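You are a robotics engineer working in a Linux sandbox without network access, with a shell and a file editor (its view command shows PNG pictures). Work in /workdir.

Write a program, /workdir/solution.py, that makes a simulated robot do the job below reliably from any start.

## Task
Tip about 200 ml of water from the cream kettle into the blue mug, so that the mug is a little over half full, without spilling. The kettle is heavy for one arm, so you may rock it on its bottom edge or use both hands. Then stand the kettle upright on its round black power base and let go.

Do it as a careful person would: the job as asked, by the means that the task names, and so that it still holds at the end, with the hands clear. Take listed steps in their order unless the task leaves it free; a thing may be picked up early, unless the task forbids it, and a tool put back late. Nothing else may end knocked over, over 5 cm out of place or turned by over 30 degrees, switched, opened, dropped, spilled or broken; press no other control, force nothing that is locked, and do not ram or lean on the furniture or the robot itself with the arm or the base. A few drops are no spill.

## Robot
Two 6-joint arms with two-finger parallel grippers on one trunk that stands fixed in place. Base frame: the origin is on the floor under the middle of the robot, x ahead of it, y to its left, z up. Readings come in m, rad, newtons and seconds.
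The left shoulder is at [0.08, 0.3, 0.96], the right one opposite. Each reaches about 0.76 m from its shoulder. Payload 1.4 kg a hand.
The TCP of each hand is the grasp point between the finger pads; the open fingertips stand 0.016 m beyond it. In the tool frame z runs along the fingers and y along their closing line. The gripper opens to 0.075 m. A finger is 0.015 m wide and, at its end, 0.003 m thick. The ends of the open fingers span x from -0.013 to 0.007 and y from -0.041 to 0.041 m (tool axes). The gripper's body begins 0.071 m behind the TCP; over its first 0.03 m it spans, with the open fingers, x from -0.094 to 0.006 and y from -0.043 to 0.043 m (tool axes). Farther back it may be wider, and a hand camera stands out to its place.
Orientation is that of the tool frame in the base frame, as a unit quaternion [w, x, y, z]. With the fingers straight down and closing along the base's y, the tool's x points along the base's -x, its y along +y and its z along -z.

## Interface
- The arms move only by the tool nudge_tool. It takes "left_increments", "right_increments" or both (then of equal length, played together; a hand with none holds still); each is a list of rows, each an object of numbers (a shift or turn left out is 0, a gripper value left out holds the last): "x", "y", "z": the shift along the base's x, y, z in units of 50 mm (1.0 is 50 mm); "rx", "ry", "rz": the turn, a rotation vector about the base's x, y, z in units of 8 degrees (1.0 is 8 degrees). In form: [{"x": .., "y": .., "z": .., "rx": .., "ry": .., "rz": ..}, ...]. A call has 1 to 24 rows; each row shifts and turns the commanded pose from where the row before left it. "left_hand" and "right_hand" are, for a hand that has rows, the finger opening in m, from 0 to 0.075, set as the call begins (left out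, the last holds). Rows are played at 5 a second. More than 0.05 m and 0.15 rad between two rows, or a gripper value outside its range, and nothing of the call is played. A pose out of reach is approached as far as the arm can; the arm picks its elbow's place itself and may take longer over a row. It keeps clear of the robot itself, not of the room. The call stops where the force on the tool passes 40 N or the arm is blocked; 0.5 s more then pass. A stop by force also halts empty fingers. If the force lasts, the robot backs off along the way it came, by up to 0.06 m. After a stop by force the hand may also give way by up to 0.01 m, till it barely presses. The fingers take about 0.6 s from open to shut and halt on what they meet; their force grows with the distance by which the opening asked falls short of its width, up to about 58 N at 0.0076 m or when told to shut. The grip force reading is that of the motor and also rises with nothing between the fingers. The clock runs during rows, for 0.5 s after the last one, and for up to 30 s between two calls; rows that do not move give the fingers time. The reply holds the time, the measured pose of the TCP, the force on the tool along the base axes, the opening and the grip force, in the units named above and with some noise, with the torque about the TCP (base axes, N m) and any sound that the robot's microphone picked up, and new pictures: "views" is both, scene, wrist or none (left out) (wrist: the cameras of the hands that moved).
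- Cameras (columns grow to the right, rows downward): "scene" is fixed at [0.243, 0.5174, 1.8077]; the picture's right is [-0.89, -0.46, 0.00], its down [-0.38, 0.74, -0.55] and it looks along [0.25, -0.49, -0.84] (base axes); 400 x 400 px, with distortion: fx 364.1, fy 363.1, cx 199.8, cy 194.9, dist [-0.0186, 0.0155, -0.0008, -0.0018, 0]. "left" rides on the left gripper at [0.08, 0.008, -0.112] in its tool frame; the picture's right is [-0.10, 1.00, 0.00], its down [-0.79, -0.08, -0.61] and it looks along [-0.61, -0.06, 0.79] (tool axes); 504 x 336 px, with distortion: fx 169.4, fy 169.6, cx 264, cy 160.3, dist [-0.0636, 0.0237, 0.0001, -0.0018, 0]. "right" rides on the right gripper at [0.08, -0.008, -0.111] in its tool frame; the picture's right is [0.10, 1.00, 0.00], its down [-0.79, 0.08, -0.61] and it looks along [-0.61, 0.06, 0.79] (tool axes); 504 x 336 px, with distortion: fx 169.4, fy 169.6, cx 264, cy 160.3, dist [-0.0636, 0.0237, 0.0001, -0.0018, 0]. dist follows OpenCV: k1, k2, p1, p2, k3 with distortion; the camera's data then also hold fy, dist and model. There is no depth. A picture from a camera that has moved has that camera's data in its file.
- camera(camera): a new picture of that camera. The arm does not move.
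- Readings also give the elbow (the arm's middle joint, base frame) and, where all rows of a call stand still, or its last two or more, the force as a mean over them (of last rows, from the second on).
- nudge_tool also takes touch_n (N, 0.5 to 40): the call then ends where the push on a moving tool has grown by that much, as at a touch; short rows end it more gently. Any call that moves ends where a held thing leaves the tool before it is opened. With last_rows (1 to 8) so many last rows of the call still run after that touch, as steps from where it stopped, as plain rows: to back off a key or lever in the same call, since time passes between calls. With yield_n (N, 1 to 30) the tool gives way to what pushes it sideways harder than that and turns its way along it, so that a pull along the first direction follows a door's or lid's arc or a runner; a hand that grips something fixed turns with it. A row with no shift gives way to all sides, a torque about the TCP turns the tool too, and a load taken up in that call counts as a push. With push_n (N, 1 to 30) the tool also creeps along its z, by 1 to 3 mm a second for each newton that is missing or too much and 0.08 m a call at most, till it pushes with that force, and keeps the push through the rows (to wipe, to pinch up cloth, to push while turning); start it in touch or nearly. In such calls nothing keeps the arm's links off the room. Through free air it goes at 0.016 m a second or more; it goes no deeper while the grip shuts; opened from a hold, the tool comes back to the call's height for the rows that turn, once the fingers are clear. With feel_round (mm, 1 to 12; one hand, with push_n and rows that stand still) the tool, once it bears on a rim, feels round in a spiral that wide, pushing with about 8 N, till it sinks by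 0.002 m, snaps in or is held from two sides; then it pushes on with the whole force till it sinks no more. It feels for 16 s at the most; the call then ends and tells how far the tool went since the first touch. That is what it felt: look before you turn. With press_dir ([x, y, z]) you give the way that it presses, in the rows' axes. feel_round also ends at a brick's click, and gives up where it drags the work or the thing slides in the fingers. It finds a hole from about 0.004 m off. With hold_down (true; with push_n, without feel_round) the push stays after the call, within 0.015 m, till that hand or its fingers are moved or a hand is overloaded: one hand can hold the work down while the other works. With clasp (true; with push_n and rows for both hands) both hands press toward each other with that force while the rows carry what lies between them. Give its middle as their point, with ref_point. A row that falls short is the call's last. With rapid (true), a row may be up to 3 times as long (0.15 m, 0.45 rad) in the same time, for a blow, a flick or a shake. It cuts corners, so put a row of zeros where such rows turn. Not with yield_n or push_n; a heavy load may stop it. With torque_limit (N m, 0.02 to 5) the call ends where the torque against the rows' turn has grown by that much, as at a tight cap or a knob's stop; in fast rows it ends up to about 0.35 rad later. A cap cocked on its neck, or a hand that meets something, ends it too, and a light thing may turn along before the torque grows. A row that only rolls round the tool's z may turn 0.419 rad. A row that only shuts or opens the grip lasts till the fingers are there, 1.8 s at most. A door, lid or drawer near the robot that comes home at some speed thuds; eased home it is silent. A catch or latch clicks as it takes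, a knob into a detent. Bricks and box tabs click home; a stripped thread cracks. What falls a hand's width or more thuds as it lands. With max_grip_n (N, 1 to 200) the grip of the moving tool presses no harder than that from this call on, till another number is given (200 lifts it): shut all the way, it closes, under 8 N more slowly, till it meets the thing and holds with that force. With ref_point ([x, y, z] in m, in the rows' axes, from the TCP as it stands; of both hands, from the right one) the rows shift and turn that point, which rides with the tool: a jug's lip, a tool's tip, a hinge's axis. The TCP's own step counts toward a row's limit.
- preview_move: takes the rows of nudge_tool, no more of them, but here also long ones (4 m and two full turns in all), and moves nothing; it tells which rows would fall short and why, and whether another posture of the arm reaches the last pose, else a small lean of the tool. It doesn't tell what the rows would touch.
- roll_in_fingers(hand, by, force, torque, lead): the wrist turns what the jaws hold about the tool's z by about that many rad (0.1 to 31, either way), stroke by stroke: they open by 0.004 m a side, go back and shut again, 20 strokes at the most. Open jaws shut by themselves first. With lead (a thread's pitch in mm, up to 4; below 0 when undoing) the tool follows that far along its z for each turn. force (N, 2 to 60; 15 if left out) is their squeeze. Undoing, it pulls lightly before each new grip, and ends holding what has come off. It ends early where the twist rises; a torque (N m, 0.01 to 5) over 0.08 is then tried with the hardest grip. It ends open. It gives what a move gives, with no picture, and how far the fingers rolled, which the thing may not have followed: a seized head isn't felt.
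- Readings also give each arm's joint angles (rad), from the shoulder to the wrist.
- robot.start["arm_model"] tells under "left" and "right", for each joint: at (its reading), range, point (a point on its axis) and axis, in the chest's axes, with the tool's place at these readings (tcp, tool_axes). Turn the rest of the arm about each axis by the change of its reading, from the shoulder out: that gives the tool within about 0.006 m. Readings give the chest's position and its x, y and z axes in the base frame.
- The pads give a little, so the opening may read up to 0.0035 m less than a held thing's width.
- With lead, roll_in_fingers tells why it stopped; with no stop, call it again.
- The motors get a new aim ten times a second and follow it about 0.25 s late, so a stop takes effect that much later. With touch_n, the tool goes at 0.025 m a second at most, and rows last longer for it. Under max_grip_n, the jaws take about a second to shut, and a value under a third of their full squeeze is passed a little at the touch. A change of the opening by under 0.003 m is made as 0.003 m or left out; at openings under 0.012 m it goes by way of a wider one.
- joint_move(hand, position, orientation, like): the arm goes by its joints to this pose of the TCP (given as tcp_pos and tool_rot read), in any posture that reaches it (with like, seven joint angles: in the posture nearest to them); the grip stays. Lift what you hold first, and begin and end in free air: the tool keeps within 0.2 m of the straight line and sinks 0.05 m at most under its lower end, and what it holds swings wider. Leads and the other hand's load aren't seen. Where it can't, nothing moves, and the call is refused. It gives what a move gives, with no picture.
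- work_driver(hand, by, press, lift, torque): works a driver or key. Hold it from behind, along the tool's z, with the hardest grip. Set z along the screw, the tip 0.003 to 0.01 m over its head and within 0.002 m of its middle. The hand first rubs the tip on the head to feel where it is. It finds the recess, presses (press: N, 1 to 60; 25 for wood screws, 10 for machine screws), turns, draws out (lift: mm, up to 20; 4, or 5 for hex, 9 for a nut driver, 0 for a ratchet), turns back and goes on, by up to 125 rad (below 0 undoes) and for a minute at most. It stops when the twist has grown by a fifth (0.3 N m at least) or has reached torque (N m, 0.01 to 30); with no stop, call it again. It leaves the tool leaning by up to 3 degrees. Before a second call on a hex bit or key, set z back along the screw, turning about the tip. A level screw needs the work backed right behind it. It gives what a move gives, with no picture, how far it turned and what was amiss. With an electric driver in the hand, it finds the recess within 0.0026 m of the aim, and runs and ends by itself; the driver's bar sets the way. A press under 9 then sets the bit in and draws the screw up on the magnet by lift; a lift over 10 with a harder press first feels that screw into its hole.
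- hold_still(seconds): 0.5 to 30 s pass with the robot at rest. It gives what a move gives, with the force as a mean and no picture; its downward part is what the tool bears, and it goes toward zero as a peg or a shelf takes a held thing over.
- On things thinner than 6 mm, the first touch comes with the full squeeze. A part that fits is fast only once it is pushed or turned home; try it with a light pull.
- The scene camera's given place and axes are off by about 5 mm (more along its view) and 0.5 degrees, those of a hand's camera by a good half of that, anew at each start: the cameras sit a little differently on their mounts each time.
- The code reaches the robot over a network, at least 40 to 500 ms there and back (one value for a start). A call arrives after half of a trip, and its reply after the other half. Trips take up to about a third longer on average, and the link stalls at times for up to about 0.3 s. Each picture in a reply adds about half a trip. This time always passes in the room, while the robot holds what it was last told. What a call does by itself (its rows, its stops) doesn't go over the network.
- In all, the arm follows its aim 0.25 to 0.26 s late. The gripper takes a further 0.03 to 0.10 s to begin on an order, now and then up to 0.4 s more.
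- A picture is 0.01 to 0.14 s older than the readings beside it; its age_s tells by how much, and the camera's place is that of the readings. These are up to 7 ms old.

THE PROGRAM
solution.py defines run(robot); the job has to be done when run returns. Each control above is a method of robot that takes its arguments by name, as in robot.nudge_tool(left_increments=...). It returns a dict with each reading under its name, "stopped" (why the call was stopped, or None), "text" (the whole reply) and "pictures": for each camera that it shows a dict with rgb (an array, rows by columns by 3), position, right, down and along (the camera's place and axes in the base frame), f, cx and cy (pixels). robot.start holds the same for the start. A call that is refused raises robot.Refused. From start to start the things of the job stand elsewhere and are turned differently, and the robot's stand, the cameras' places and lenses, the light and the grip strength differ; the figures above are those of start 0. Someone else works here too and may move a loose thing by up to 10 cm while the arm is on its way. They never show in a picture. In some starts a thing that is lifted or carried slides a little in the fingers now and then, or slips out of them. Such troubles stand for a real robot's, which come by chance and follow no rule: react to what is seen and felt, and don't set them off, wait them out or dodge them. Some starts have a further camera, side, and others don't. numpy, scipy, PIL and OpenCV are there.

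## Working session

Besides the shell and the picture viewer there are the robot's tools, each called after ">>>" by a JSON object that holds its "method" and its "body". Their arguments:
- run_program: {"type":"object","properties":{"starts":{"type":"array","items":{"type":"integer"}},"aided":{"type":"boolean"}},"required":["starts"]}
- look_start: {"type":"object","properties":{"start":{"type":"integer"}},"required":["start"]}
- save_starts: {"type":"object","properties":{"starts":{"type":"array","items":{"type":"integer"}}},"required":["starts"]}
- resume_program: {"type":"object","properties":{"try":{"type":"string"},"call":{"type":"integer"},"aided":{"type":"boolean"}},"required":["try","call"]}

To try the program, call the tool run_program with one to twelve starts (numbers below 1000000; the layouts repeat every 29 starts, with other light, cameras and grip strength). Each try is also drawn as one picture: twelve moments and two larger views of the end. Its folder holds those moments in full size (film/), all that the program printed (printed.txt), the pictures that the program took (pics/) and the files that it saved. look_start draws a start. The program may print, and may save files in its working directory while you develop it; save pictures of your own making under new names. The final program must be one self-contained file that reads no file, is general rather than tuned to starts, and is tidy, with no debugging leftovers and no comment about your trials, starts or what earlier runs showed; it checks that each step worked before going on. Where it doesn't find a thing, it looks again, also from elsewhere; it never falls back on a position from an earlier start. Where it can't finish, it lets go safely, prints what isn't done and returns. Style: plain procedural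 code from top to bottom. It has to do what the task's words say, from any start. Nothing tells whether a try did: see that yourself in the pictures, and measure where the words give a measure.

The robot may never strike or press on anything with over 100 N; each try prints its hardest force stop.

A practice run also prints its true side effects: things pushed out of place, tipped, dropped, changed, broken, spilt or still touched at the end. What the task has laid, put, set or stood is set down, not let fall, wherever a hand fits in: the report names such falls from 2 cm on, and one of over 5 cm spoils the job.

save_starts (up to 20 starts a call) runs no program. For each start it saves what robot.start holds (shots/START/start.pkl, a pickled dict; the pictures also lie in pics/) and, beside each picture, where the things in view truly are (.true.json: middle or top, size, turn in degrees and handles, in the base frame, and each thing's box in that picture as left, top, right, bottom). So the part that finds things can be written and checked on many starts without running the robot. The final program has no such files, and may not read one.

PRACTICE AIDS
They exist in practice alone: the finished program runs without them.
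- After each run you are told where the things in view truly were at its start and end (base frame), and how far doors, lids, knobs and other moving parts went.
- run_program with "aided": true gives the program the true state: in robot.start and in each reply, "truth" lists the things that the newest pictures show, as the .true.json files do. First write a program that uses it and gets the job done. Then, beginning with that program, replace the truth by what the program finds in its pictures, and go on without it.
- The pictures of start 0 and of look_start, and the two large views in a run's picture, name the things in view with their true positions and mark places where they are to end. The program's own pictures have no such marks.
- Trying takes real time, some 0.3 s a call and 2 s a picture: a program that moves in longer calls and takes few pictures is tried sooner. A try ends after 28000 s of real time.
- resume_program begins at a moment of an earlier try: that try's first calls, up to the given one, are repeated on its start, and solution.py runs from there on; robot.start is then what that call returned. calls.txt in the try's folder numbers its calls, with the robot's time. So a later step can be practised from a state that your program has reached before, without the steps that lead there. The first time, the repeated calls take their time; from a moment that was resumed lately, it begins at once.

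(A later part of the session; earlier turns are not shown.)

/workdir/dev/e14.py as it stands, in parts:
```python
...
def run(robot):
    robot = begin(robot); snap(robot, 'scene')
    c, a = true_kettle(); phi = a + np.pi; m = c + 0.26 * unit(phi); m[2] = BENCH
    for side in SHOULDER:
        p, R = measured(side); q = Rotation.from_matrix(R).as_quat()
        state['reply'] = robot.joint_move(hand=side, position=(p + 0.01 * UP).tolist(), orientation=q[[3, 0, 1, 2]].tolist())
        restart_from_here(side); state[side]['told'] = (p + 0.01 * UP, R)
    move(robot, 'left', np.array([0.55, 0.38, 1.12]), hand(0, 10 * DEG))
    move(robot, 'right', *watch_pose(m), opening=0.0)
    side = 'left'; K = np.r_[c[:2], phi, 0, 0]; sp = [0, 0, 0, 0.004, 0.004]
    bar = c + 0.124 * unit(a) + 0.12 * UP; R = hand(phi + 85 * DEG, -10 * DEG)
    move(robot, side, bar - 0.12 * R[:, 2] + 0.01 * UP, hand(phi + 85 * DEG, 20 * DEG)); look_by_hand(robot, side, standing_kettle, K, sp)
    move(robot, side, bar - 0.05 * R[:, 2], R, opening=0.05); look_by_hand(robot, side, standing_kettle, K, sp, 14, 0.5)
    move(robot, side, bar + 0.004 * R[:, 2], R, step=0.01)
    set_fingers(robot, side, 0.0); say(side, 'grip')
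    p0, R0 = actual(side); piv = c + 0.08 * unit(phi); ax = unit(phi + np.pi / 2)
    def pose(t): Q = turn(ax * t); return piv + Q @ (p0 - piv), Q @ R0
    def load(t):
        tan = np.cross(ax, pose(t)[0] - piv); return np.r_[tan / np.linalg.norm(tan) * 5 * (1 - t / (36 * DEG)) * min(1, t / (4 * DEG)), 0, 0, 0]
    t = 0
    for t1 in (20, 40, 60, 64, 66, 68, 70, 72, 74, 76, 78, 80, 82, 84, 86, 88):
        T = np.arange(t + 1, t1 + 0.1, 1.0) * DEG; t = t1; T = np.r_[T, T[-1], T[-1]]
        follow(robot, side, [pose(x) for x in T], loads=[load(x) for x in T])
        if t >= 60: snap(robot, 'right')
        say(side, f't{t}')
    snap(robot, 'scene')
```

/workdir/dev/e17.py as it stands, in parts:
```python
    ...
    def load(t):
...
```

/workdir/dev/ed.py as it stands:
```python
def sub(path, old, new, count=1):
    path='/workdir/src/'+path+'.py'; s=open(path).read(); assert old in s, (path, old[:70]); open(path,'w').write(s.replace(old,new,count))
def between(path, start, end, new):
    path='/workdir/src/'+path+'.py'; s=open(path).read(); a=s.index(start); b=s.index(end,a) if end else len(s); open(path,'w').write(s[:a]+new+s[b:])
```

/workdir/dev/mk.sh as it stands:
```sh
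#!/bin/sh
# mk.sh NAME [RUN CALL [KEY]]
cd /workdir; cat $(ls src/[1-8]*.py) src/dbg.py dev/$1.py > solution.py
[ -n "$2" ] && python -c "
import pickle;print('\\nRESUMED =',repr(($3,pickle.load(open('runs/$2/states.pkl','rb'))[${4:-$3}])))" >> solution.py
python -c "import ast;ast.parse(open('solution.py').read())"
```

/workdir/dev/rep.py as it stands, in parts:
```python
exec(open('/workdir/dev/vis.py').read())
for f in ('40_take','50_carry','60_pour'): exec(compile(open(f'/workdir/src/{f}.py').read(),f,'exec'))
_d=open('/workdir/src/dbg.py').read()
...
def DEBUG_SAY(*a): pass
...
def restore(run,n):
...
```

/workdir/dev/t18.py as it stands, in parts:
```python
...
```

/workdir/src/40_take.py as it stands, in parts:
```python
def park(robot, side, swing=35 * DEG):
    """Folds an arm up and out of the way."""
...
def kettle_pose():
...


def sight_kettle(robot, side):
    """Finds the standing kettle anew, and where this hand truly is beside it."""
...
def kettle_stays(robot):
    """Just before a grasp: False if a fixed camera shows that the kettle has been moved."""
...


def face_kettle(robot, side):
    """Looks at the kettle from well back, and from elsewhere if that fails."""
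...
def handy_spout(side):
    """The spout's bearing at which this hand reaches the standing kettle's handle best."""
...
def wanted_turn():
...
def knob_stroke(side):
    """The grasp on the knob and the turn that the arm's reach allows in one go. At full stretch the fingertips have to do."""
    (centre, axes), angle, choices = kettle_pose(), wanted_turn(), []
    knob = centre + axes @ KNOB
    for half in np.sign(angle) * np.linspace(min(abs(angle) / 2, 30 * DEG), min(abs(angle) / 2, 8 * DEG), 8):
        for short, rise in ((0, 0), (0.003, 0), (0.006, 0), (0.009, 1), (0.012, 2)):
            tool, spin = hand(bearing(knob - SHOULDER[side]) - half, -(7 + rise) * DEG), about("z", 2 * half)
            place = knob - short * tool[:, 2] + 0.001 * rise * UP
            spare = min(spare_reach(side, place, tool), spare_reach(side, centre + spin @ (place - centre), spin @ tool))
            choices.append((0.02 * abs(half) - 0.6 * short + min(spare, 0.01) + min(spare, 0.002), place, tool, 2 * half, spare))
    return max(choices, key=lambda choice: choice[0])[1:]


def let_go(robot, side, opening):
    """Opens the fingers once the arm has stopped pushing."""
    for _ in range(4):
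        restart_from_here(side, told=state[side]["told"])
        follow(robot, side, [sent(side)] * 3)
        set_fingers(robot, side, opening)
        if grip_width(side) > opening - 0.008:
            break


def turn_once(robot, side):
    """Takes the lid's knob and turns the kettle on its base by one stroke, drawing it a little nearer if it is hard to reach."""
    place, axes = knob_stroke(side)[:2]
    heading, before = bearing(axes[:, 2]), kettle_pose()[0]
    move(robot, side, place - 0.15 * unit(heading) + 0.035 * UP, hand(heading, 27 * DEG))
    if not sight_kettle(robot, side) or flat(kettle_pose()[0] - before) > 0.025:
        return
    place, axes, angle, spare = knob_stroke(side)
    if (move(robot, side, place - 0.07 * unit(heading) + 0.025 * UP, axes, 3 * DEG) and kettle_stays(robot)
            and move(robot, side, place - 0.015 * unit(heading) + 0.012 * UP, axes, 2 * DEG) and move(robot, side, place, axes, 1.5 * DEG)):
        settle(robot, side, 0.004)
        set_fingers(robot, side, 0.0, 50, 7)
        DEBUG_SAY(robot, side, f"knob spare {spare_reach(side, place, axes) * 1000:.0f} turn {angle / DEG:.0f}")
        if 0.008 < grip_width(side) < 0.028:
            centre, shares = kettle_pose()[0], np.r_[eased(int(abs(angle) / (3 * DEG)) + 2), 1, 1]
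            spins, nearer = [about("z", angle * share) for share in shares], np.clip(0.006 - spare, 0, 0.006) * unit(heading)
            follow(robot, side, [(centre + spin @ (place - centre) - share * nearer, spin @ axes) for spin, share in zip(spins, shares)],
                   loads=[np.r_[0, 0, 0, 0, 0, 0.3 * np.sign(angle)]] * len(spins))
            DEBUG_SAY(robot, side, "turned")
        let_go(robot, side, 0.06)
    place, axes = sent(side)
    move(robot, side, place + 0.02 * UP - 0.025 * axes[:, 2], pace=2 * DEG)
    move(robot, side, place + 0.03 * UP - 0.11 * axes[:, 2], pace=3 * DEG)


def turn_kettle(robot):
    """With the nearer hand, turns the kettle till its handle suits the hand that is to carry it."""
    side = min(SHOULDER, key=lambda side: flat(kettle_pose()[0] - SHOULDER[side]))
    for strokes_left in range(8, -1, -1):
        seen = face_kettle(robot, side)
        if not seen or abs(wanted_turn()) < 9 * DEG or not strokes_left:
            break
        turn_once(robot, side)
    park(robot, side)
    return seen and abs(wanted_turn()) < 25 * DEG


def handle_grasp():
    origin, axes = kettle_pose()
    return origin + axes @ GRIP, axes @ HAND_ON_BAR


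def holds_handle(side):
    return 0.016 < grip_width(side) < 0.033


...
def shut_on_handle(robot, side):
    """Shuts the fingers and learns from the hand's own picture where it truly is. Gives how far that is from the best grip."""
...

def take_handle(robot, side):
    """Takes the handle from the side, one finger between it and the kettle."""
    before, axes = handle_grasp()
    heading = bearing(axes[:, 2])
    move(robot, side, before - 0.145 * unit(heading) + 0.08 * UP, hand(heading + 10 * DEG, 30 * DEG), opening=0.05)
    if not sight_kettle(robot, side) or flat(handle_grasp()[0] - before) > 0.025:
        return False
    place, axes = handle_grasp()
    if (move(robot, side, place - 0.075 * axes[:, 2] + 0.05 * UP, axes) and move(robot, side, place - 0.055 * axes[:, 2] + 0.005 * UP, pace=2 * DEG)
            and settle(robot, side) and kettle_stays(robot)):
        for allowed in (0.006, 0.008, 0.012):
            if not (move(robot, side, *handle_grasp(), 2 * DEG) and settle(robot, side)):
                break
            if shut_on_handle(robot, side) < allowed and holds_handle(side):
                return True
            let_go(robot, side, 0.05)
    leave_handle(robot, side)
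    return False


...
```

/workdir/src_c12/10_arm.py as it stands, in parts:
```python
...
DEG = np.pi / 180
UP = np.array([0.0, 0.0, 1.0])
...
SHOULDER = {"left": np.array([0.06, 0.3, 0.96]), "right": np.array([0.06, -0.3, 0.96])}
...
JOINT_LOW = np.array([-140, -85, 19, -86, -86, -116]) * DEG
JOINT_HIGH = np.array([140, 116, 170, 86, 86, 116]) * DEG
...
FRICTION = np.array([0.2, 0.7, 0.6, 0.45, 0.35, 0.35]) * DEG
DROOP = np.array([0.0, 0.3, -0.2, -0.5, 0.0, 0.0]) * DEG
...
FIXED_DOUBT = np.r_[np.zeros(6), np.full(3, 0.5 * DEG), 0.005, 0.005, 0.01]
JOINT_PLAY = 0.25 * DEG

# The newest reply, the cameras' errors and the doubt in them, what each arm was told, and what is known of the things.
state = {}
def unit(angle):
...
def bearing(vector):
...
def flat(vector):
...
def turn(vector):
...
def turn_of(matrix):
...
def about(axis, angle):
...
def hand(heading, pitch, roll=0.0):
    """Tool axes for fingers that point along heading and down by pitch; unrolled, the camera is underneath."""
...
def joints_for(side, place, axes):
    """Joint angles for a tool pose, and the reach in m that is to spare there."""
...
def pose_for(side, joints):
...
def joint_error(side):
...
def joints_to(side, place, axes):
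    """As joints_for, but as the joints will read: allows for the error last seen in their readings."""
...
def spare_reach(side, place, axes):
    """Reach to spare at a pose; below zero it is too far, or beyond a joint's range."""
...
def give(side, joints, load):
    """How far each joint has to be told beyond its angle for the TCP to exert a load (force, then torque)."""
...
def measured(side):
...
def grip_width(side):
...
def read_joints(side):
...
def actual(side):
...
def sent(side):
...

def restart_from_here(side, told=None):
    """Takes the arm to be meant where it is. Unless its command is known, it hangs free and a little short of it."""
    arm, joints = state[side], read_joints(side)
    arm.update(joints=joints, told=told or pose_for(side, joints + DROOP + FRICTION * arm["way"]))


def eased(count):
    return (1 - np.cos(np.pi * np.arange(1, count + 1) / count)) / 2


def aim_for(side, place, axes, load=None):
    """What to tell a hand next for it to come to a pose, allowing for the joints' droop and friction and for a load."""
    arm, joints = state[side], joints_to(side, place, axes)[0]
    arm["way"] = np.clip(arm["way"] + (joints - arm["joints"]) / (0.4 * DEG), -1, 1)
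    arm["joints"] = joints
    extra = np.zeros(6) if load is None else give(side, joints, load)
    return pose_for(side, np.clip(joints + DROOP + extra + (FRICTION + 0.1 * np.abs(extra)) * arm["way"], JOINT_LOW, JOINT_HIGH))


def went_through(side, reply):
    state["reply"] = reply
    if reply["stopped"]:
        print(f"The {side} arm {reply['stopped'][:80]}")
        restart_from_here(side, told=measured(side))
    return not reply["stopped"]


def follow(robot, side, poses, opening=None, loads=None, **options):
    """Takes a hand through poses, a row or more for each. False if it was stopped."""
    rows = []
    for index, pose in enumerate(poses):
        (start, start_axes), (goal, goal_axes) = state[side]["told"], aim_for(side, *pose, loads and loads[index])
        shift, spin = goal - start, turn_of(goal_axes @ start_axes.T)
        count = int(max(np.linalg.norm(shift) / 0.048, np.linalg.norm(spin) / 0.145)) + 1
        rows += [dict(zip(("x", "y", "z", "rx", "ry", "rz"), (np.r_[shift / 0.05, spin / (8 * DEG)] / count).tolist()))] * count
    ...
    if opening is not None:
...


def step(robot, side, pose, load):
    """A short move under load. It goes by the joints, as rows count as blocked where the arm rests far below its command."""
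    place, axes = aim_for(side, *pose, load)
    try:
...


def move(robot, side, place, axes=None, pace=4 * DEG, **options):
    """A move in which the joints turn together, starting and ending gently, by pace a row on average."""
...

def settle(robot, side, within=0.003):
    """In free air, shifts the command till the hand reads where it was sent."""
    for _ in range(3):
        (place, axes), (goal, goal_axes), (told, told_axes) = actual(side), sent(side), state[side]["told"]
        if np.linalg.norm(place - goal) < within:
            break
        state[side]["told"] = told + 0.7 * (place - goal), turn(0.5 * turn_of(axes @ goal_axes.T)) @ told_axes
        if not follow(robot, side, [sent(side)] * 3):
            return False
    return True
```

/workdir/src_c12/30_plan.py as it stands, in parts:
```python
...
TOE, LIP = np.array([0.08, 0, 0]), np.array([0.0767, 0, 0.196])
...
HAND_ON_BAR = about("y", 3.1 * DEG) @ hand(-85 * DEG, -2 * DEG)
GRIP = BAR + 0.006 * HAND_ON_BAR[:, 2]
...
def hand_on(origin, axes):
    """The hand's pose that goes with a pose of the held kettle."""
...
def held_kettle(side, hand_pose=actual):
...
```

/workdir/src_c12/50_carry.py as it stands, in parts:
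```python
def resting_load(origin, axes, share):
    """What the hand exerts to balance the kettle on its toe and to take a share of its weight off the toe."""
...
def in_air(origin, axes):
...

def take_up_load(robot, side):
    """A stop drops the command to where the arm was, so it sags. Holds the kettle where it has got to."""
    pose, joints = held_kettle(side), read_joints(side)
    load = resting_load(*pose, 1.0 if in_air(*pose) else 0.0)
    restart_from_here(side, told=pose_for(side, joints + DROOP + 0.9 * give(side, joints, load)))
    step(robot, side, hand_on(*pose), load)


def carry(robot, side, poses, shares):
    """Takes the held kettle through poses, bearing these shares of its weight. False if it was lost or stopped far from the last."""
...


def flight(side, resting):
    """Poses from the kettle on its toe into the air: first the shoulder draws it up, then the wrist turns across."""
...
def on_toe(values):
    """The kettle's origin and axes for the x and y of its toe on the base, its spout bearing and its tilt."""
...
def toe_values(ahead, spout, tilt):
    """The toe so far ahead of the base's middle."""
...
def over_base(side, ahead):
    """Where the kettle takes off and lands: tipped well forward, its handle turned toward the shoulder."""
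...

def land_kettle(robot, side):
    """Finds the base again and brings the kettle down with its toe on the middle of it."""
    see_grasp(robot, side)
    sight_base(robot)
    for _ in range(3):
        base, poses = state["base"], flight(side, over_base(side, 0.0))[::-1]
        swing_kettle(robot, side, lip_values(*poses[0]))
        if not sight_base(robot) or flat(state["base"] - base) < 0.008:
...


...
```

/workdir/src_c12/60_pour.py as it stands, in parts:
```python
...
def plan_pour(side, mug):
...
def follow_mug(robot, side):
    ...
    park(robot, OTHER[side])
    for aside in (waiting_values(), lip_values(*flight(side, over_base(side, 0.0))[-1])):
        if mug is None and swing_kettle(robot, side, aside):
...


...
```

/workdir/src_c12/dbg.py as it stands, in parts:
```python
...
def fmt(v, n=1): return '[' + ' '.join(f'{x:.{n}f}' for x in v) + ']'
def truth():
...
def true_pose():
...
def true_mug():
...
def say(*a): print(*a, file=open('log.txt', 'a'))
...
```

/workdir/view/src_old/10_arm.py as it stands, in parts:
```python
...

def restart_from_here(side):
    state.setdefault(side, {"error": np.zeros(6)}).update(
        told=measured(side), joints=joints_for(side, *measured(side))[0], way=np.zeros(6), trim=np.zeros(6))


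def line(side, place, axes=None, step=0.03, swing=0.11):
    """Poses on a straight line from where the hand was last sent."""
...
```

```bash
cd /workdir && grep -n "restart_from_here" src/*.py | cut -c1-150 && python - <<'E'
exec(open('dev/ed.py').read())
between('10_arm','def restart_from_here','def eased','''def restart_from_here(side):
    """Takes the arm to be meant, and told, to be where it reads."""
    state[side].update(joints=read_joints(side), told=measured(side), trim=NO_TRIM)


''')
sub('10_arm','''JOINT_PLAY = 0.25 * DEG
''','''JOINT_PLAY = 0.25 * DEG
NO_TRIM = np.zeros(3), np.eye(3)
''')
between('10_arm','def aim_for','def follow','''def aim_for(side, place, axes, load=None):
    """What to tell a hand next for it to come to a pose, allowing for the joints' droop and friction and for a load.

    It always stays a little short of a straight arm, from which the elbow may bend the wrong way."""
    arm, joints = state[side], joints_to(side, place, axes)[0]
    arm["way"] = np.clip(arm["way"] + (joints - arm["joints"]) / (0.4 * DEG), -1, 1)
    arm["joints"] = joints
    extra = np.zeros(6) if load is None else give(side, joints, load)
    place, axes = pose_for(side, np.clip(joints + DROOP + extra + (FRICTION + 0.1 * np.abs(extra)) * arm["way"], JOINT_LOW, JOINT_HIGH))
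    return pose_for(side, joints_for(side, place + arm["trim"][0], arm["trim"][1] @ axes)[0])


def went_through(side, reply):
    state["reply"] = reply
    if reply["stopped"]:
        print(f"The {side} arm {reply['stopped'][:80]}")
        restart_from_here(side)
    return not reply["stopped"]


''')
sub('10_arm','''def step(robot, side, pose, load):
    """A short move under load. It goes by the joints, as rows count as blocked where the arm rests far below its command."""
''','''def step(robot, side, pose, load=None):
    """A short move by the joints. Under load, rows would count as blocked where the arm rests far below its command."""
    state[side]["trim"] = NO_TRIM
''')
between('10_arm','def settle',None,'''def settle(robot, side, within=0.003):
    """In free air, trims the command till the hand reads where it was sent."""
    for _ in range(3):
        (place, axes), (goal, goal_axes), (shift, spin) = actual(side), sent(side), state[side]["trim"]
        if np.linalg.norm(place - goal) < within:
            break
        state[side]["trim"] = shift + 0.7 * (goal - place), turn(0.5 * turn_of(goal_axes @ axes.T)) @ spin
        if not follow(robot, side, [sent(side)] * 3):
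            return False
    return True
''')
sub('40_take','''        restart_from_here(side, told=state[side]["told"])
''','''        state[side]["joints"] = read_joints(side)
''')
between('50_carry','def take_up_load','def carry(','''def take_up_load(robot, side):
    """A stop drops the command to where the arm was, so it sags. Holds the kettle where it has got to."""
    pose = held_kettle(side)
    step(robot, side, hand_on(*pose), resting_load(*pose, 1.0 if in_air(*pose) else 0.0))


''')
sub('70_run','''        restart_from_here(side, told=measured(side))
    for side in SHOULDER:
''','''        restart_from_here(side)
    for side in SHOULDER:
        step(robot, side, sent(side))
''')
E
git diff --no-index --stat src_c12 src | cat; sed -n '/^def take_up_load/,/^def carry/p' src_c12/50_carry.py
```

```text
src/10_arm.py:151:def restart_from_here(side, told=None):
src/10_arm.py:174:        restart_from_here(side, told=measured(side))
src/40_take.py:104:        restart_from_here(side, told=state[side]["told"])
src/50_carry.py:21:    restart_from_here(side, told=pose_for(side, joints + DROOP + 0.9 * give(side, joints, load)))
src/70_run.py:11:        restart_from_here(side, told=measured(side))
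def take_up_load(robot, side):
    """A stop drops the command to where the arm was, so it sags. Holds the kettle where it has got to."""
    pose, joints = held_kettle(side), read_joints(side)
    load = resting_load(*pose, 1.0 if in_air(*pose) else 0.0)
    restart_from_here(side, told=pose_for(side, joints + DROOP + 0.9 * give(side, joints, load)))
    step(robot, side, hand_on(*pose), load)


def carry(robot, side, poses, shares):bash: git: command not found
```

```bash
cd /workdir && python - <<'E'
exec(open('dev/ed.py').read())
sub('40_take','''        for short, rise in ((0, 0), (0.003, 0), (0.006, 0), (0.009, 1), (0.012, 2)):
''','''        for short, rise in ((0, 0), (0.003, 0), (0.006, 0), (0.009, 1), (0.012, 2), (0.012, 5)):
''')
sub('40_take','''            place = knob - short * tool[:, 2] + 0.001 * rise * UP
''','''            place = knob - short * tool[:, 2] + 0.0009 * rise * UP
''')
sub('40_take','''            choices.append((0.02 * abs(half) - 0.6 * short + min(spare, 0.01) + min(spare, 0.002), place, tool, 2 * half, spare))
''','''            merit = 0.02 * abs(half) - 0.6 * short - 0.00017 * rise**2 + min(spare, 0.01) + min(spare, 0.002)
            choices.append((merit, place, tool, 2 * half, spare))
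''')
between('40_take','def turn_once','    place, axes = knob_stroke','''def swivel(robot, side, place, axes, angle, nearer=0.0):
    """From this grasp, turns the kettle on its base, and draws it nearer by so much."""
    centre, shares = kettle_pose()[0], np.r_[eased(int(abs(angle) / (3 * DEG)) + 2), 1, 1]
    spins, drawn = [about("z", angle * share) for share in shares], nearer * unit(bearing(axes[:, 2]))
    follow(robot, side, [(centre + spin @ (place - centre) - share * drawn, spin @ axes) for spin, share in zip(spins, shares)],
           loads=[np.r_[0, 0, 0, 0, 0, 0.3 * np.sign(angle)]] * len(spins))
    DEBUG_SAY(robot, side, "turned")


def turn_by_knob(robot, side):
    """Takes the lid's knob and turns the kettle by one stroke, drawing it a little nearer if it is hard to reach."""
''')
between('40_take','            centre, shares = kettle_pose()[0], np.r_[eased(int(abs(angle) / (3 * DEG)) + 2), 1, 1]\n            spins, nearer','        let_go(robot, side, 0.06)','''            swivel(robot, side, place, axes, angle, np.clip(0.006 - spare, 0, 0.006))
''')
between('40_take','def turn_kettle','def handle_grasp','''def turn_kettle(robot):
    """With the nearer hand, turns the kettle till its handle suits the hand that is to carry it.

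    It goes by the knob, unless that is barely in reach and the handle has come round far enough."""
    side = min(SHOULDER, key=lambda side: flat(kettle_pose()[0] - SHOULDER[side]))
    for strokes_left in range(8, -1, -1):
        seen = face_kettle(robot, side)
        if not seen or abs(wanted_turn()) < 9 * DEG or not strokes_left:
            break
        spare = knob_stroke(side)[3]
        if side != state["carrier"] or spare > 0.007 or spare_reach(side, *handle_grasp()) < min(spare, 0) - 0.006:
            turn_by_knob(robot, side)
        elif take_handle(robot, side, [0.02]):
            swivel(robot, side, *actual(side), wanted_turn())
            leave_handle(robot, side)
    park(robot, side)
    return seen and abs(wanted_turn()) < 25 * DEG


''')
between('40_take','def take_handle',None,'''def take_handle(robot, side, misses):
    """Takes the handle from the side, one finger between it and the kettle. Each of misses allows one try to be so far off."""
    before, axes = handle_grasp()
    heading = bearing(axes[:, 2])
    move(robot, side, before - 0.145 * unit(heading) + 0.08 * UP, hand(heading + 10 * DEG, 30 * DEG), opening=0.05)
    if not sight_kettle(robot, side) or flat(handle_grasp()[0] - before) > 0.025:
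        return False
    place, axes = handle_grasp()
    if (move(robot, side, place - 0.075 * axes[:, 2] + 0.05 * UP, axes) and move(robot, side, place - 0.055 * axes[:, 2] + 0.005 * UP, pace=2 * DEG)
            and settle(robot, side) and kettle_stays(robot)):
        for allowed in misses:
            if not (move(robot, side, *handle_grasp(), 2 * DEG) and settle(robot, side)):
                break
            if shut_on_handle(robot, side) < allowed and holds_handle(side):
                return True
            let_go(robot, side, 0.05)
    leave_handle(robot, side)
    return False


def leave_handle(robot, side):
    if grip_width(side) < 0.04:
        let_go(robot, side, 0.05)
    place, axes = sent(side)
    move(robot, side, place - 0.06 * axes[:, 2] + 0.012 * UP, pace=2 * DEG)
    move(robot, side, place - 0.095 * axes[:, 2] + 0.11 * UP)
''')
sub('70_run','take_handle(robot, side):','take_handle(robot, side, [0.006, 0.008, 0.012]):')
sub('70_run','''        let_go(robot, side, 0.05)
''','')
E
cat > dev/t19.py <<'E'
exec(open('/workdir/dev/rep.py').read())
restore('070_start69',19); state['errors']=np.zeros(48); state['grasp']=GRIP,HAND_ON_BAR
for name,(x,y,a) in dict(A1=(0.772,0.161,135),A2=(0.772,0.091,135),B1=(0.76,0.118,90),B2=(0.76,0.018,90),B3=(0.81,0.118,90),B4=(0.76,0.068,90),B5=(0.76,-0.032,90)).items():
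    state['base']=np.array([x,y]); s='left'
    print(name,[round(1000*spare_reach(s,*hand_on(*on_toe(over_base(s,a))))) for a in (0,-0.01,-0.02,-0.03,-0.05)],'seat',[round(1000*spare_reach(s,*hand_on(*on_toe(toe_values(0.08,handy_spout(s)+d*DEG,t*DEG))))) for d,t in ((0,0),(0,10),(0,7),(-6,10),(6,10))],
      'walk',[round(1000*spare_reach(s,*hand_on(*on_toe(over_base(s,0)*(1-k)+k*toe_values(0.08,handy_spout(s),10*DEG))))) for k in (0.25,0.5,0.75)])
E
python dev/t19.py; python dev/t18.py | grep "B3\|B5\|B2" | cut -c1-200
```

```text
A1 [63, 72, 80, 88, 104] seat [86, 62, 70, 62, 61] walk [70, 72, 69]
A2 [48, 56, 64, 72, 88] seat [69, 46, 54, 45, 45] walk [54, 56, 53]
B1 [65, 74, 82, 90, 106] seat [88, 65, 72, 64, 63] walk [72, 74, 72]
B2 [36, 44, 52, 60, 76] seat [57, 34, 42, 33, 32] walk [42, 44, 41]
B3 [20, 28, 36, 44, 60] seat [40, 17, 25, 17, 16] walk [26, 27, 25]
B4 [52, 60, 69, 77, 93] seat [74, 51, 58, 50, 49] walk [58, 60, 58]
B5 [17, 25, 33, 41, 58] seat [37, 15, 22, 14, 13] walk [23, 24, 22]
B2 left 36 90:k9/s6/-16 h-76 80:k11/s9/-16 h-42 70:k9/s9/-16 h-10 60:k10/s12/-18 h17 50:k10/s12/-14 h39 40:k8/s9/-4 h54 30:k10/s12/6 h60
B3 left 44 90:k2/s11/-16 h-64 80:k-0/s11/-16 h-32 70:k-2/s11/-16 h-3 60:k-4/s11/-16 h19 50:k-2/s11/-6 h35 40:k-3/s11/4 h42 30:k-6/s11/14 h41
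B3far left 44 90:k-5/s11/-16 h-70 80:k-7/s11/-16 h-38 70:k-9/s11/-16 h-10 60:k-11/s11/-16 h13 50:k-9/s11/-6 h28 40:k-10/s11/4 h36 30:k-13/s11/14 h35
B3near left 44 90:k5/s12/-16 h-59 80:k3/s12/-16 h-26 70:k3/s11/-16 h2 60:k2/s11/-16 h25 50:k3/s11/-6 h40 40:k3/s11/4 h48 30:k-1/s11/14 h47
B5 right 33 90:k10/s9/-16 h-108 80:k10/s12/-20 h-73 70:k10/s12/-19 h-40 60:k10/s12/-16 h-11 50:k9/s12/-16 h13 40:k11/s12/-7 h30 30:k11/s12/3 h39
```

```bash
cd /workdir && python - <<'E'
exec(open('/workdir/dev/rep.py').read())
run='070_start79'
for n in (200,201,202,203,204):
    restore(run,n); r=state['reply']; tp=true_pose(); h=held_kettle('left')
    print(n,'base',fmt(state['base'],3),'err',fmt(joint_error('left')/DEG),'read',fmt(read_joints('left')/DEG),'goal',fmt(state['left']['joints']/DEG),'toe',fmt(h[0]+h[1]@TOE,3),'true',fmt(tp[0]+tp[1]@TOE,3),fmt(r['left_tcp_pos'],3),r['left_moment'])
restore(run,202); print(state['reply']['text'][:700])
for k,v in truth().items():
    if 'kettle' in k: print(k,{a:b for a,b in v.items() if a in('centre','tilt','yaw','handles')})
E
```

```text
200 base [0.766 -0.033] err [0.9 2.3 -0.7 2.3 -0.5 3.8] read [-13.1 -1.7 25.1 75.3 -70.7 -28.6] goal [-13.0 -0.8 22.3 77.8 -71.7 -30.0] toe [0.297 0.115 1.194] true [0.280 0.118 1.184] [0.175 0.105 1.418] [-0.14, 0.54, 0.22]
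201 base [0.766 -0.033] err [0.9 2.3 -0.7 2.3 -0.5 3.8] read [-20.5 64.3 24.2 -3.0 -55.4 -22.0] goal [-20.7 65.3 22.3 4.4 -56.5 -25.1] toe [0.804 -0.034 0.917] true [0.778 -0.028 0.874] [0.626 -0.068 1.113] [0.25, -0.02, 0.23]
202 base [0.766 -0.033] err [0.9 2.3 -0.7 2.3 -0.5 3.8] read [-20.5 64.3 24.2 -3.0 -55.4 -22.0] goal [-20.7 65.3 22.3 4.4 -56.5 -25.1] toe [0.804 -0.034 0.917] true [0.778 -0.028 0.874] [0.626 -0.068 1.113] [0.25, -0.02, 0.23]
203 base [0.766 -0.033] err [0.9 2.3 -0.7 2.3 -0.5 3.8] read [-20.6 65.4 26.9 -1.4 -55.8 -21.2] goal [-26.1 67.3 26.8 -5.3 -27.6 -16.8] toe [0.791 -0.030 0.869] true [0.778 -0.028 0.874] [0.627 -0.070 1.076] [0.41, -0.13, 0.35]
204 base [0.766 -0.033] err [0.9 2.3 -0.7 2.3 -0.5 3.8] read [-20.6 64.9 27.5 -2.1 -55.5 -20.5] goal [-20.6 65.4 26.9 -1.4 -55.8 -21.2] toe [0.796 -0.029 0.877] true [0.780 -0.029 0.874] [0.628 -0.069 1.080] [0.01, -0.13, 0.05]
clock: 300.4
left_tcp_pos: [0.6256, -0.0681, 1.113]
left_tool_rot: [0.492, 0.334, 0.605, -0.53]
left_force: [7.7, -2.1, -1.8]
left_moment: [0.25, -0.02, 0.23]
left_grip_width: 0.0218
left_gripper_force: 54.8
left_joint angles: [0.358, 1.121, 0.0, 0.426, -0.058, 0.604, 0.386]
left_elbow: [0.3009, 0.21, 1.0749]
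right_tcp_pos: [0.2773, -0.4557, 1.1221]
right_tool_rot: [0.322, 0.253, 0.905, -0.112]
right_force: [1.9, -0.7, 2.5]
right_moment: [0.07, 0.02, -0.05]
right_grip_width: 0.0
right_gripper_force: 41.2
right_joint angles: [-0.613, -0.353, 0.0, 1.637, 1.161, 1.567, -0.066]
right_elbow: [0.002, -0.259, 1.2081]
left joints allow a turn about the tool's z of: [2.443, 0.0]
chest position: [0.00
kettle {'centre': [0.704, -0.043, 1.002], 'yaw': -170.0, 'tilt': 18, 'handles': [[0.621, -0.057, 1.045]]}
kettle base {'centre': [0.761, -0.034, 0.871], 'yaw': -91.0, 'tilt': 0}
kettle lid {'centre': [0.761, -0.036, 1.089], 'handles': [[0.784, -0.032, 1.106]]}
kettle switch {'centre': [0.642, 0.046, 0.939], 'handles': [[0.64, 0.05, 0.944]]}
```

```bash
cd /workdir && for d in runs/06[5-9]_start* runs/070_start*; do [ -f $d/log.txt ] && grep -A1 "^landed" $d/log.txt | tr '\n' ' ' | sed "s|^|${d#runs/} |; s/ K\[.*B\[/ B[/; s/true \[[^]]*\] true-held \[[^]]*\]//; s/ w[0-9.]*//; s/landed #[0-9]* t[0-9]*//; s/ y-[0-9]*  */ /" | cut -c1-170 && echo; done | grep . | awk '{print}' | grep "0.76. -0.0\|0.8[0-9]* 0.1\|^070"; grep -i -h "sound\|thud" runs/070_start79/printed.txt | head -3; python - <<'E'
import pickle,glob
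for d in sorted(glob.glob('/workdir/runs/070_start*')):
    S=pickle.load(open(d+'/states.pkl','rb')); out=set()
    for n,s in S.items():
        t=pickle.loads(s)['reply'].get('text','')
        for l in t.split('\n'):
            if any(w in l.lower() for w in ('sound','thud','heard','microphone')) and 'middle' not in l: out.add((n,l[:70]))
    print(d[-7:],sorted(out)[:8])
E
```

```text
065_start69  e[2 1 -1] r[0 -0 1] lag56 F[-14 3 -5] B[0.801 0.110] [2.3 -0.6 -1.3] toe [-4 -4 -2] toe on base [1 -2 -3] 
065_start81  e[6 3 0] r[0 -1 1] lag54 F[-6 1 -5] B[0.760 -0.034] [-0.8 1.2 0.8] toe [-6 -8 -6] toe on base [3 0 -3] 
069_start104  e[6 2 0] r[-0 -2 1] lag51 F[-11 4 -3] B[0.762 -0.034] [-3.4 1.2 -0.8] toe [-5 -20 -7] toe on base [6 -7 -2] 
069_start110  e[4 3 -1] r[-0 -1 1] lag54 F[-8 3 -6] B[0.761 -0.033] [-2.2 1.6 0.7] toe [-7 -6 -5] toe on base [-1 -2 -3] 
069_start69  e[1 2 2] r[0 -1 0] lag53 F[8 -1 -3] B[0.801 0.108] [-0.4 -0.1 -1.5] toe [-7 -7 -7] toe on base [-1 -2 -3] 
069_start81  e[3 1 2] r[0 -1 1] lag50 F[-15 6 -6] B[0.761 -0.034] [-2.6 1.9 0.2] toe [-4 -10 -7] toe on base [2 -5 -3] 
070_start40  e[2 4 0] r[1 -0 1] lag51 F[3 0 -3] B[0.811 0.117] [-0.2 0.3 -0.2] toe [-8 0 -5] toe on base [0 4 -3] 
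070_start43  e[5 1 -2] r[0 -2 1] lag53 F[-8 1 -6] B[0.760 0.068] [-3.5 0.8 0.3] toe [-3 -5 -5] toe on base [5 -3 -3] 
070_start46  e[6 1 -4] r[0 -1 1] lag58 F[-19 7 -9] B[0.761 -0.034] [-0.1 0.9 0.5] toe [-4 -9 -2] toe on base [10 -0 -3] 
070_start49  e[6 1 4] r[0 -2 1] lag49 F[4 -0 -2] B[0.760 0.017] [-6.5 2.6 6.0] toe [-19 -3 -11] toe on base [-1 8 -2] 
070_start56  e[3 1 4] r[-0 -1 1] lag57 F[-10 5 -4] B[0.762 -0.033] [-6.0 2.7 3.0] toe [-15 -0 -10] toe on base [-4 3 -3] 
070_start58  e[5 3 -0] r[0 -1 1] lag54 F[-1 0 -2] B[0.772 0.161] [0.4 1.1 0.4] toe [-12 -0 -4] toe on base [1 2 -3] 
070_start60  e[4 4 1] r[0 -2 1] lag48 F[-10 1 -5] B[0.772 0.090] [-4.0 1.8 0.9] toe [3 -4 -7] toe on base [6 2 -3] 
070_start64  e[1 3 -2] r[1 -1 1] lag44 F[-10 2 -3] B[0.761 0.119] [-3.4 0.6 3.3] toe [-2 -1 -4] toe on base [3 4 -2] 
070_start69  e[3 3 2] r[0 -2 1] lag51 F[2 -0 -3] B[0.854 0.136] [0.3 1.1 0.5] toe [-12 -6 -5] toe on base [-10 6 -2] 
070_start79  e[10 1 17] r[-1 -9 1] lag34 F[8 -2 -2] B[0.761 -0.034] [-1.4 5.0 4.2] toe [-26 5 -44] toe on base [18 3 -2] 
start40 []
start43 []
start46 []
start49 []
start56 []
start58 []
start60 []
start64 []
start69 []
start79 []
```

```bash
cd /workdir && python - <<'E'
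exec(open('dev/ed.py').read())
sub('50_carry','''def land_kettle(robot, side):
    """Finds the base again and brings the kettle down with its toe on the middle of it."""
''','''def way_down(side):
    """The flight that ends with the toe on the middle of the base, or as much short of it as the arm's reach needs."""
    spare = spare_reach(side, *hand_on(*on_toe(over_base(side, 0.0))))
    return flight(side, over_base(side, np.clip(1.2 * (spare - 0.022), -0.035, 0)))[::-1]


def land_kettle(robot, side):
    """Finds the base again and brings the kettle down on it, toe first."""
''')
sub('50_carry','flight(side, over_base(side, 0.0))[::-1]\n        swing','way_down(side)\n        swing')
sub('60_pour','flight(side, over_base(side, 0.0))[-1]','way_down(side)[0]')
E
cat > dev/e40.py <<'E'


_fill = fill_mug
def fill_mug(robot, side):
    """fake a moved mug in some starts"""
    m = state['mug']; k = true_mug()[0]
    if abs(state['base'][0] - 0.81) > 0.02 and abs(state['base'][1] + 0.032) > 0.02:
        r = np.random.default_rng(int(abs(k[0] * 7919 + k[1] * 104729) * 10)); a = r.uniform(-np.pi, np.pi); d = r.uniform(0.06, 0.1)
        say('FAKE move', round(d * 1000), round(a / DEG))
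        plan_pour(side, m + d * unit(a))
    _fill(robot, side)
E
sh dev/mk.sh e40; sed -n '/^def sight_mug/,/^def inner_wall/p' src/60_pour.py | head -5
```

```text
def sight_mug(robot, side):
    """Takes the free hand to where it can watch the pour and finds the mug anew. False if it isn't there."""
    move(robot, side, *state["watch"], opening=0.0)
    settle(robot, side, 0.005)
    pictures = [look(robot, camera) for camera in state["fixed"] + [side]]
```

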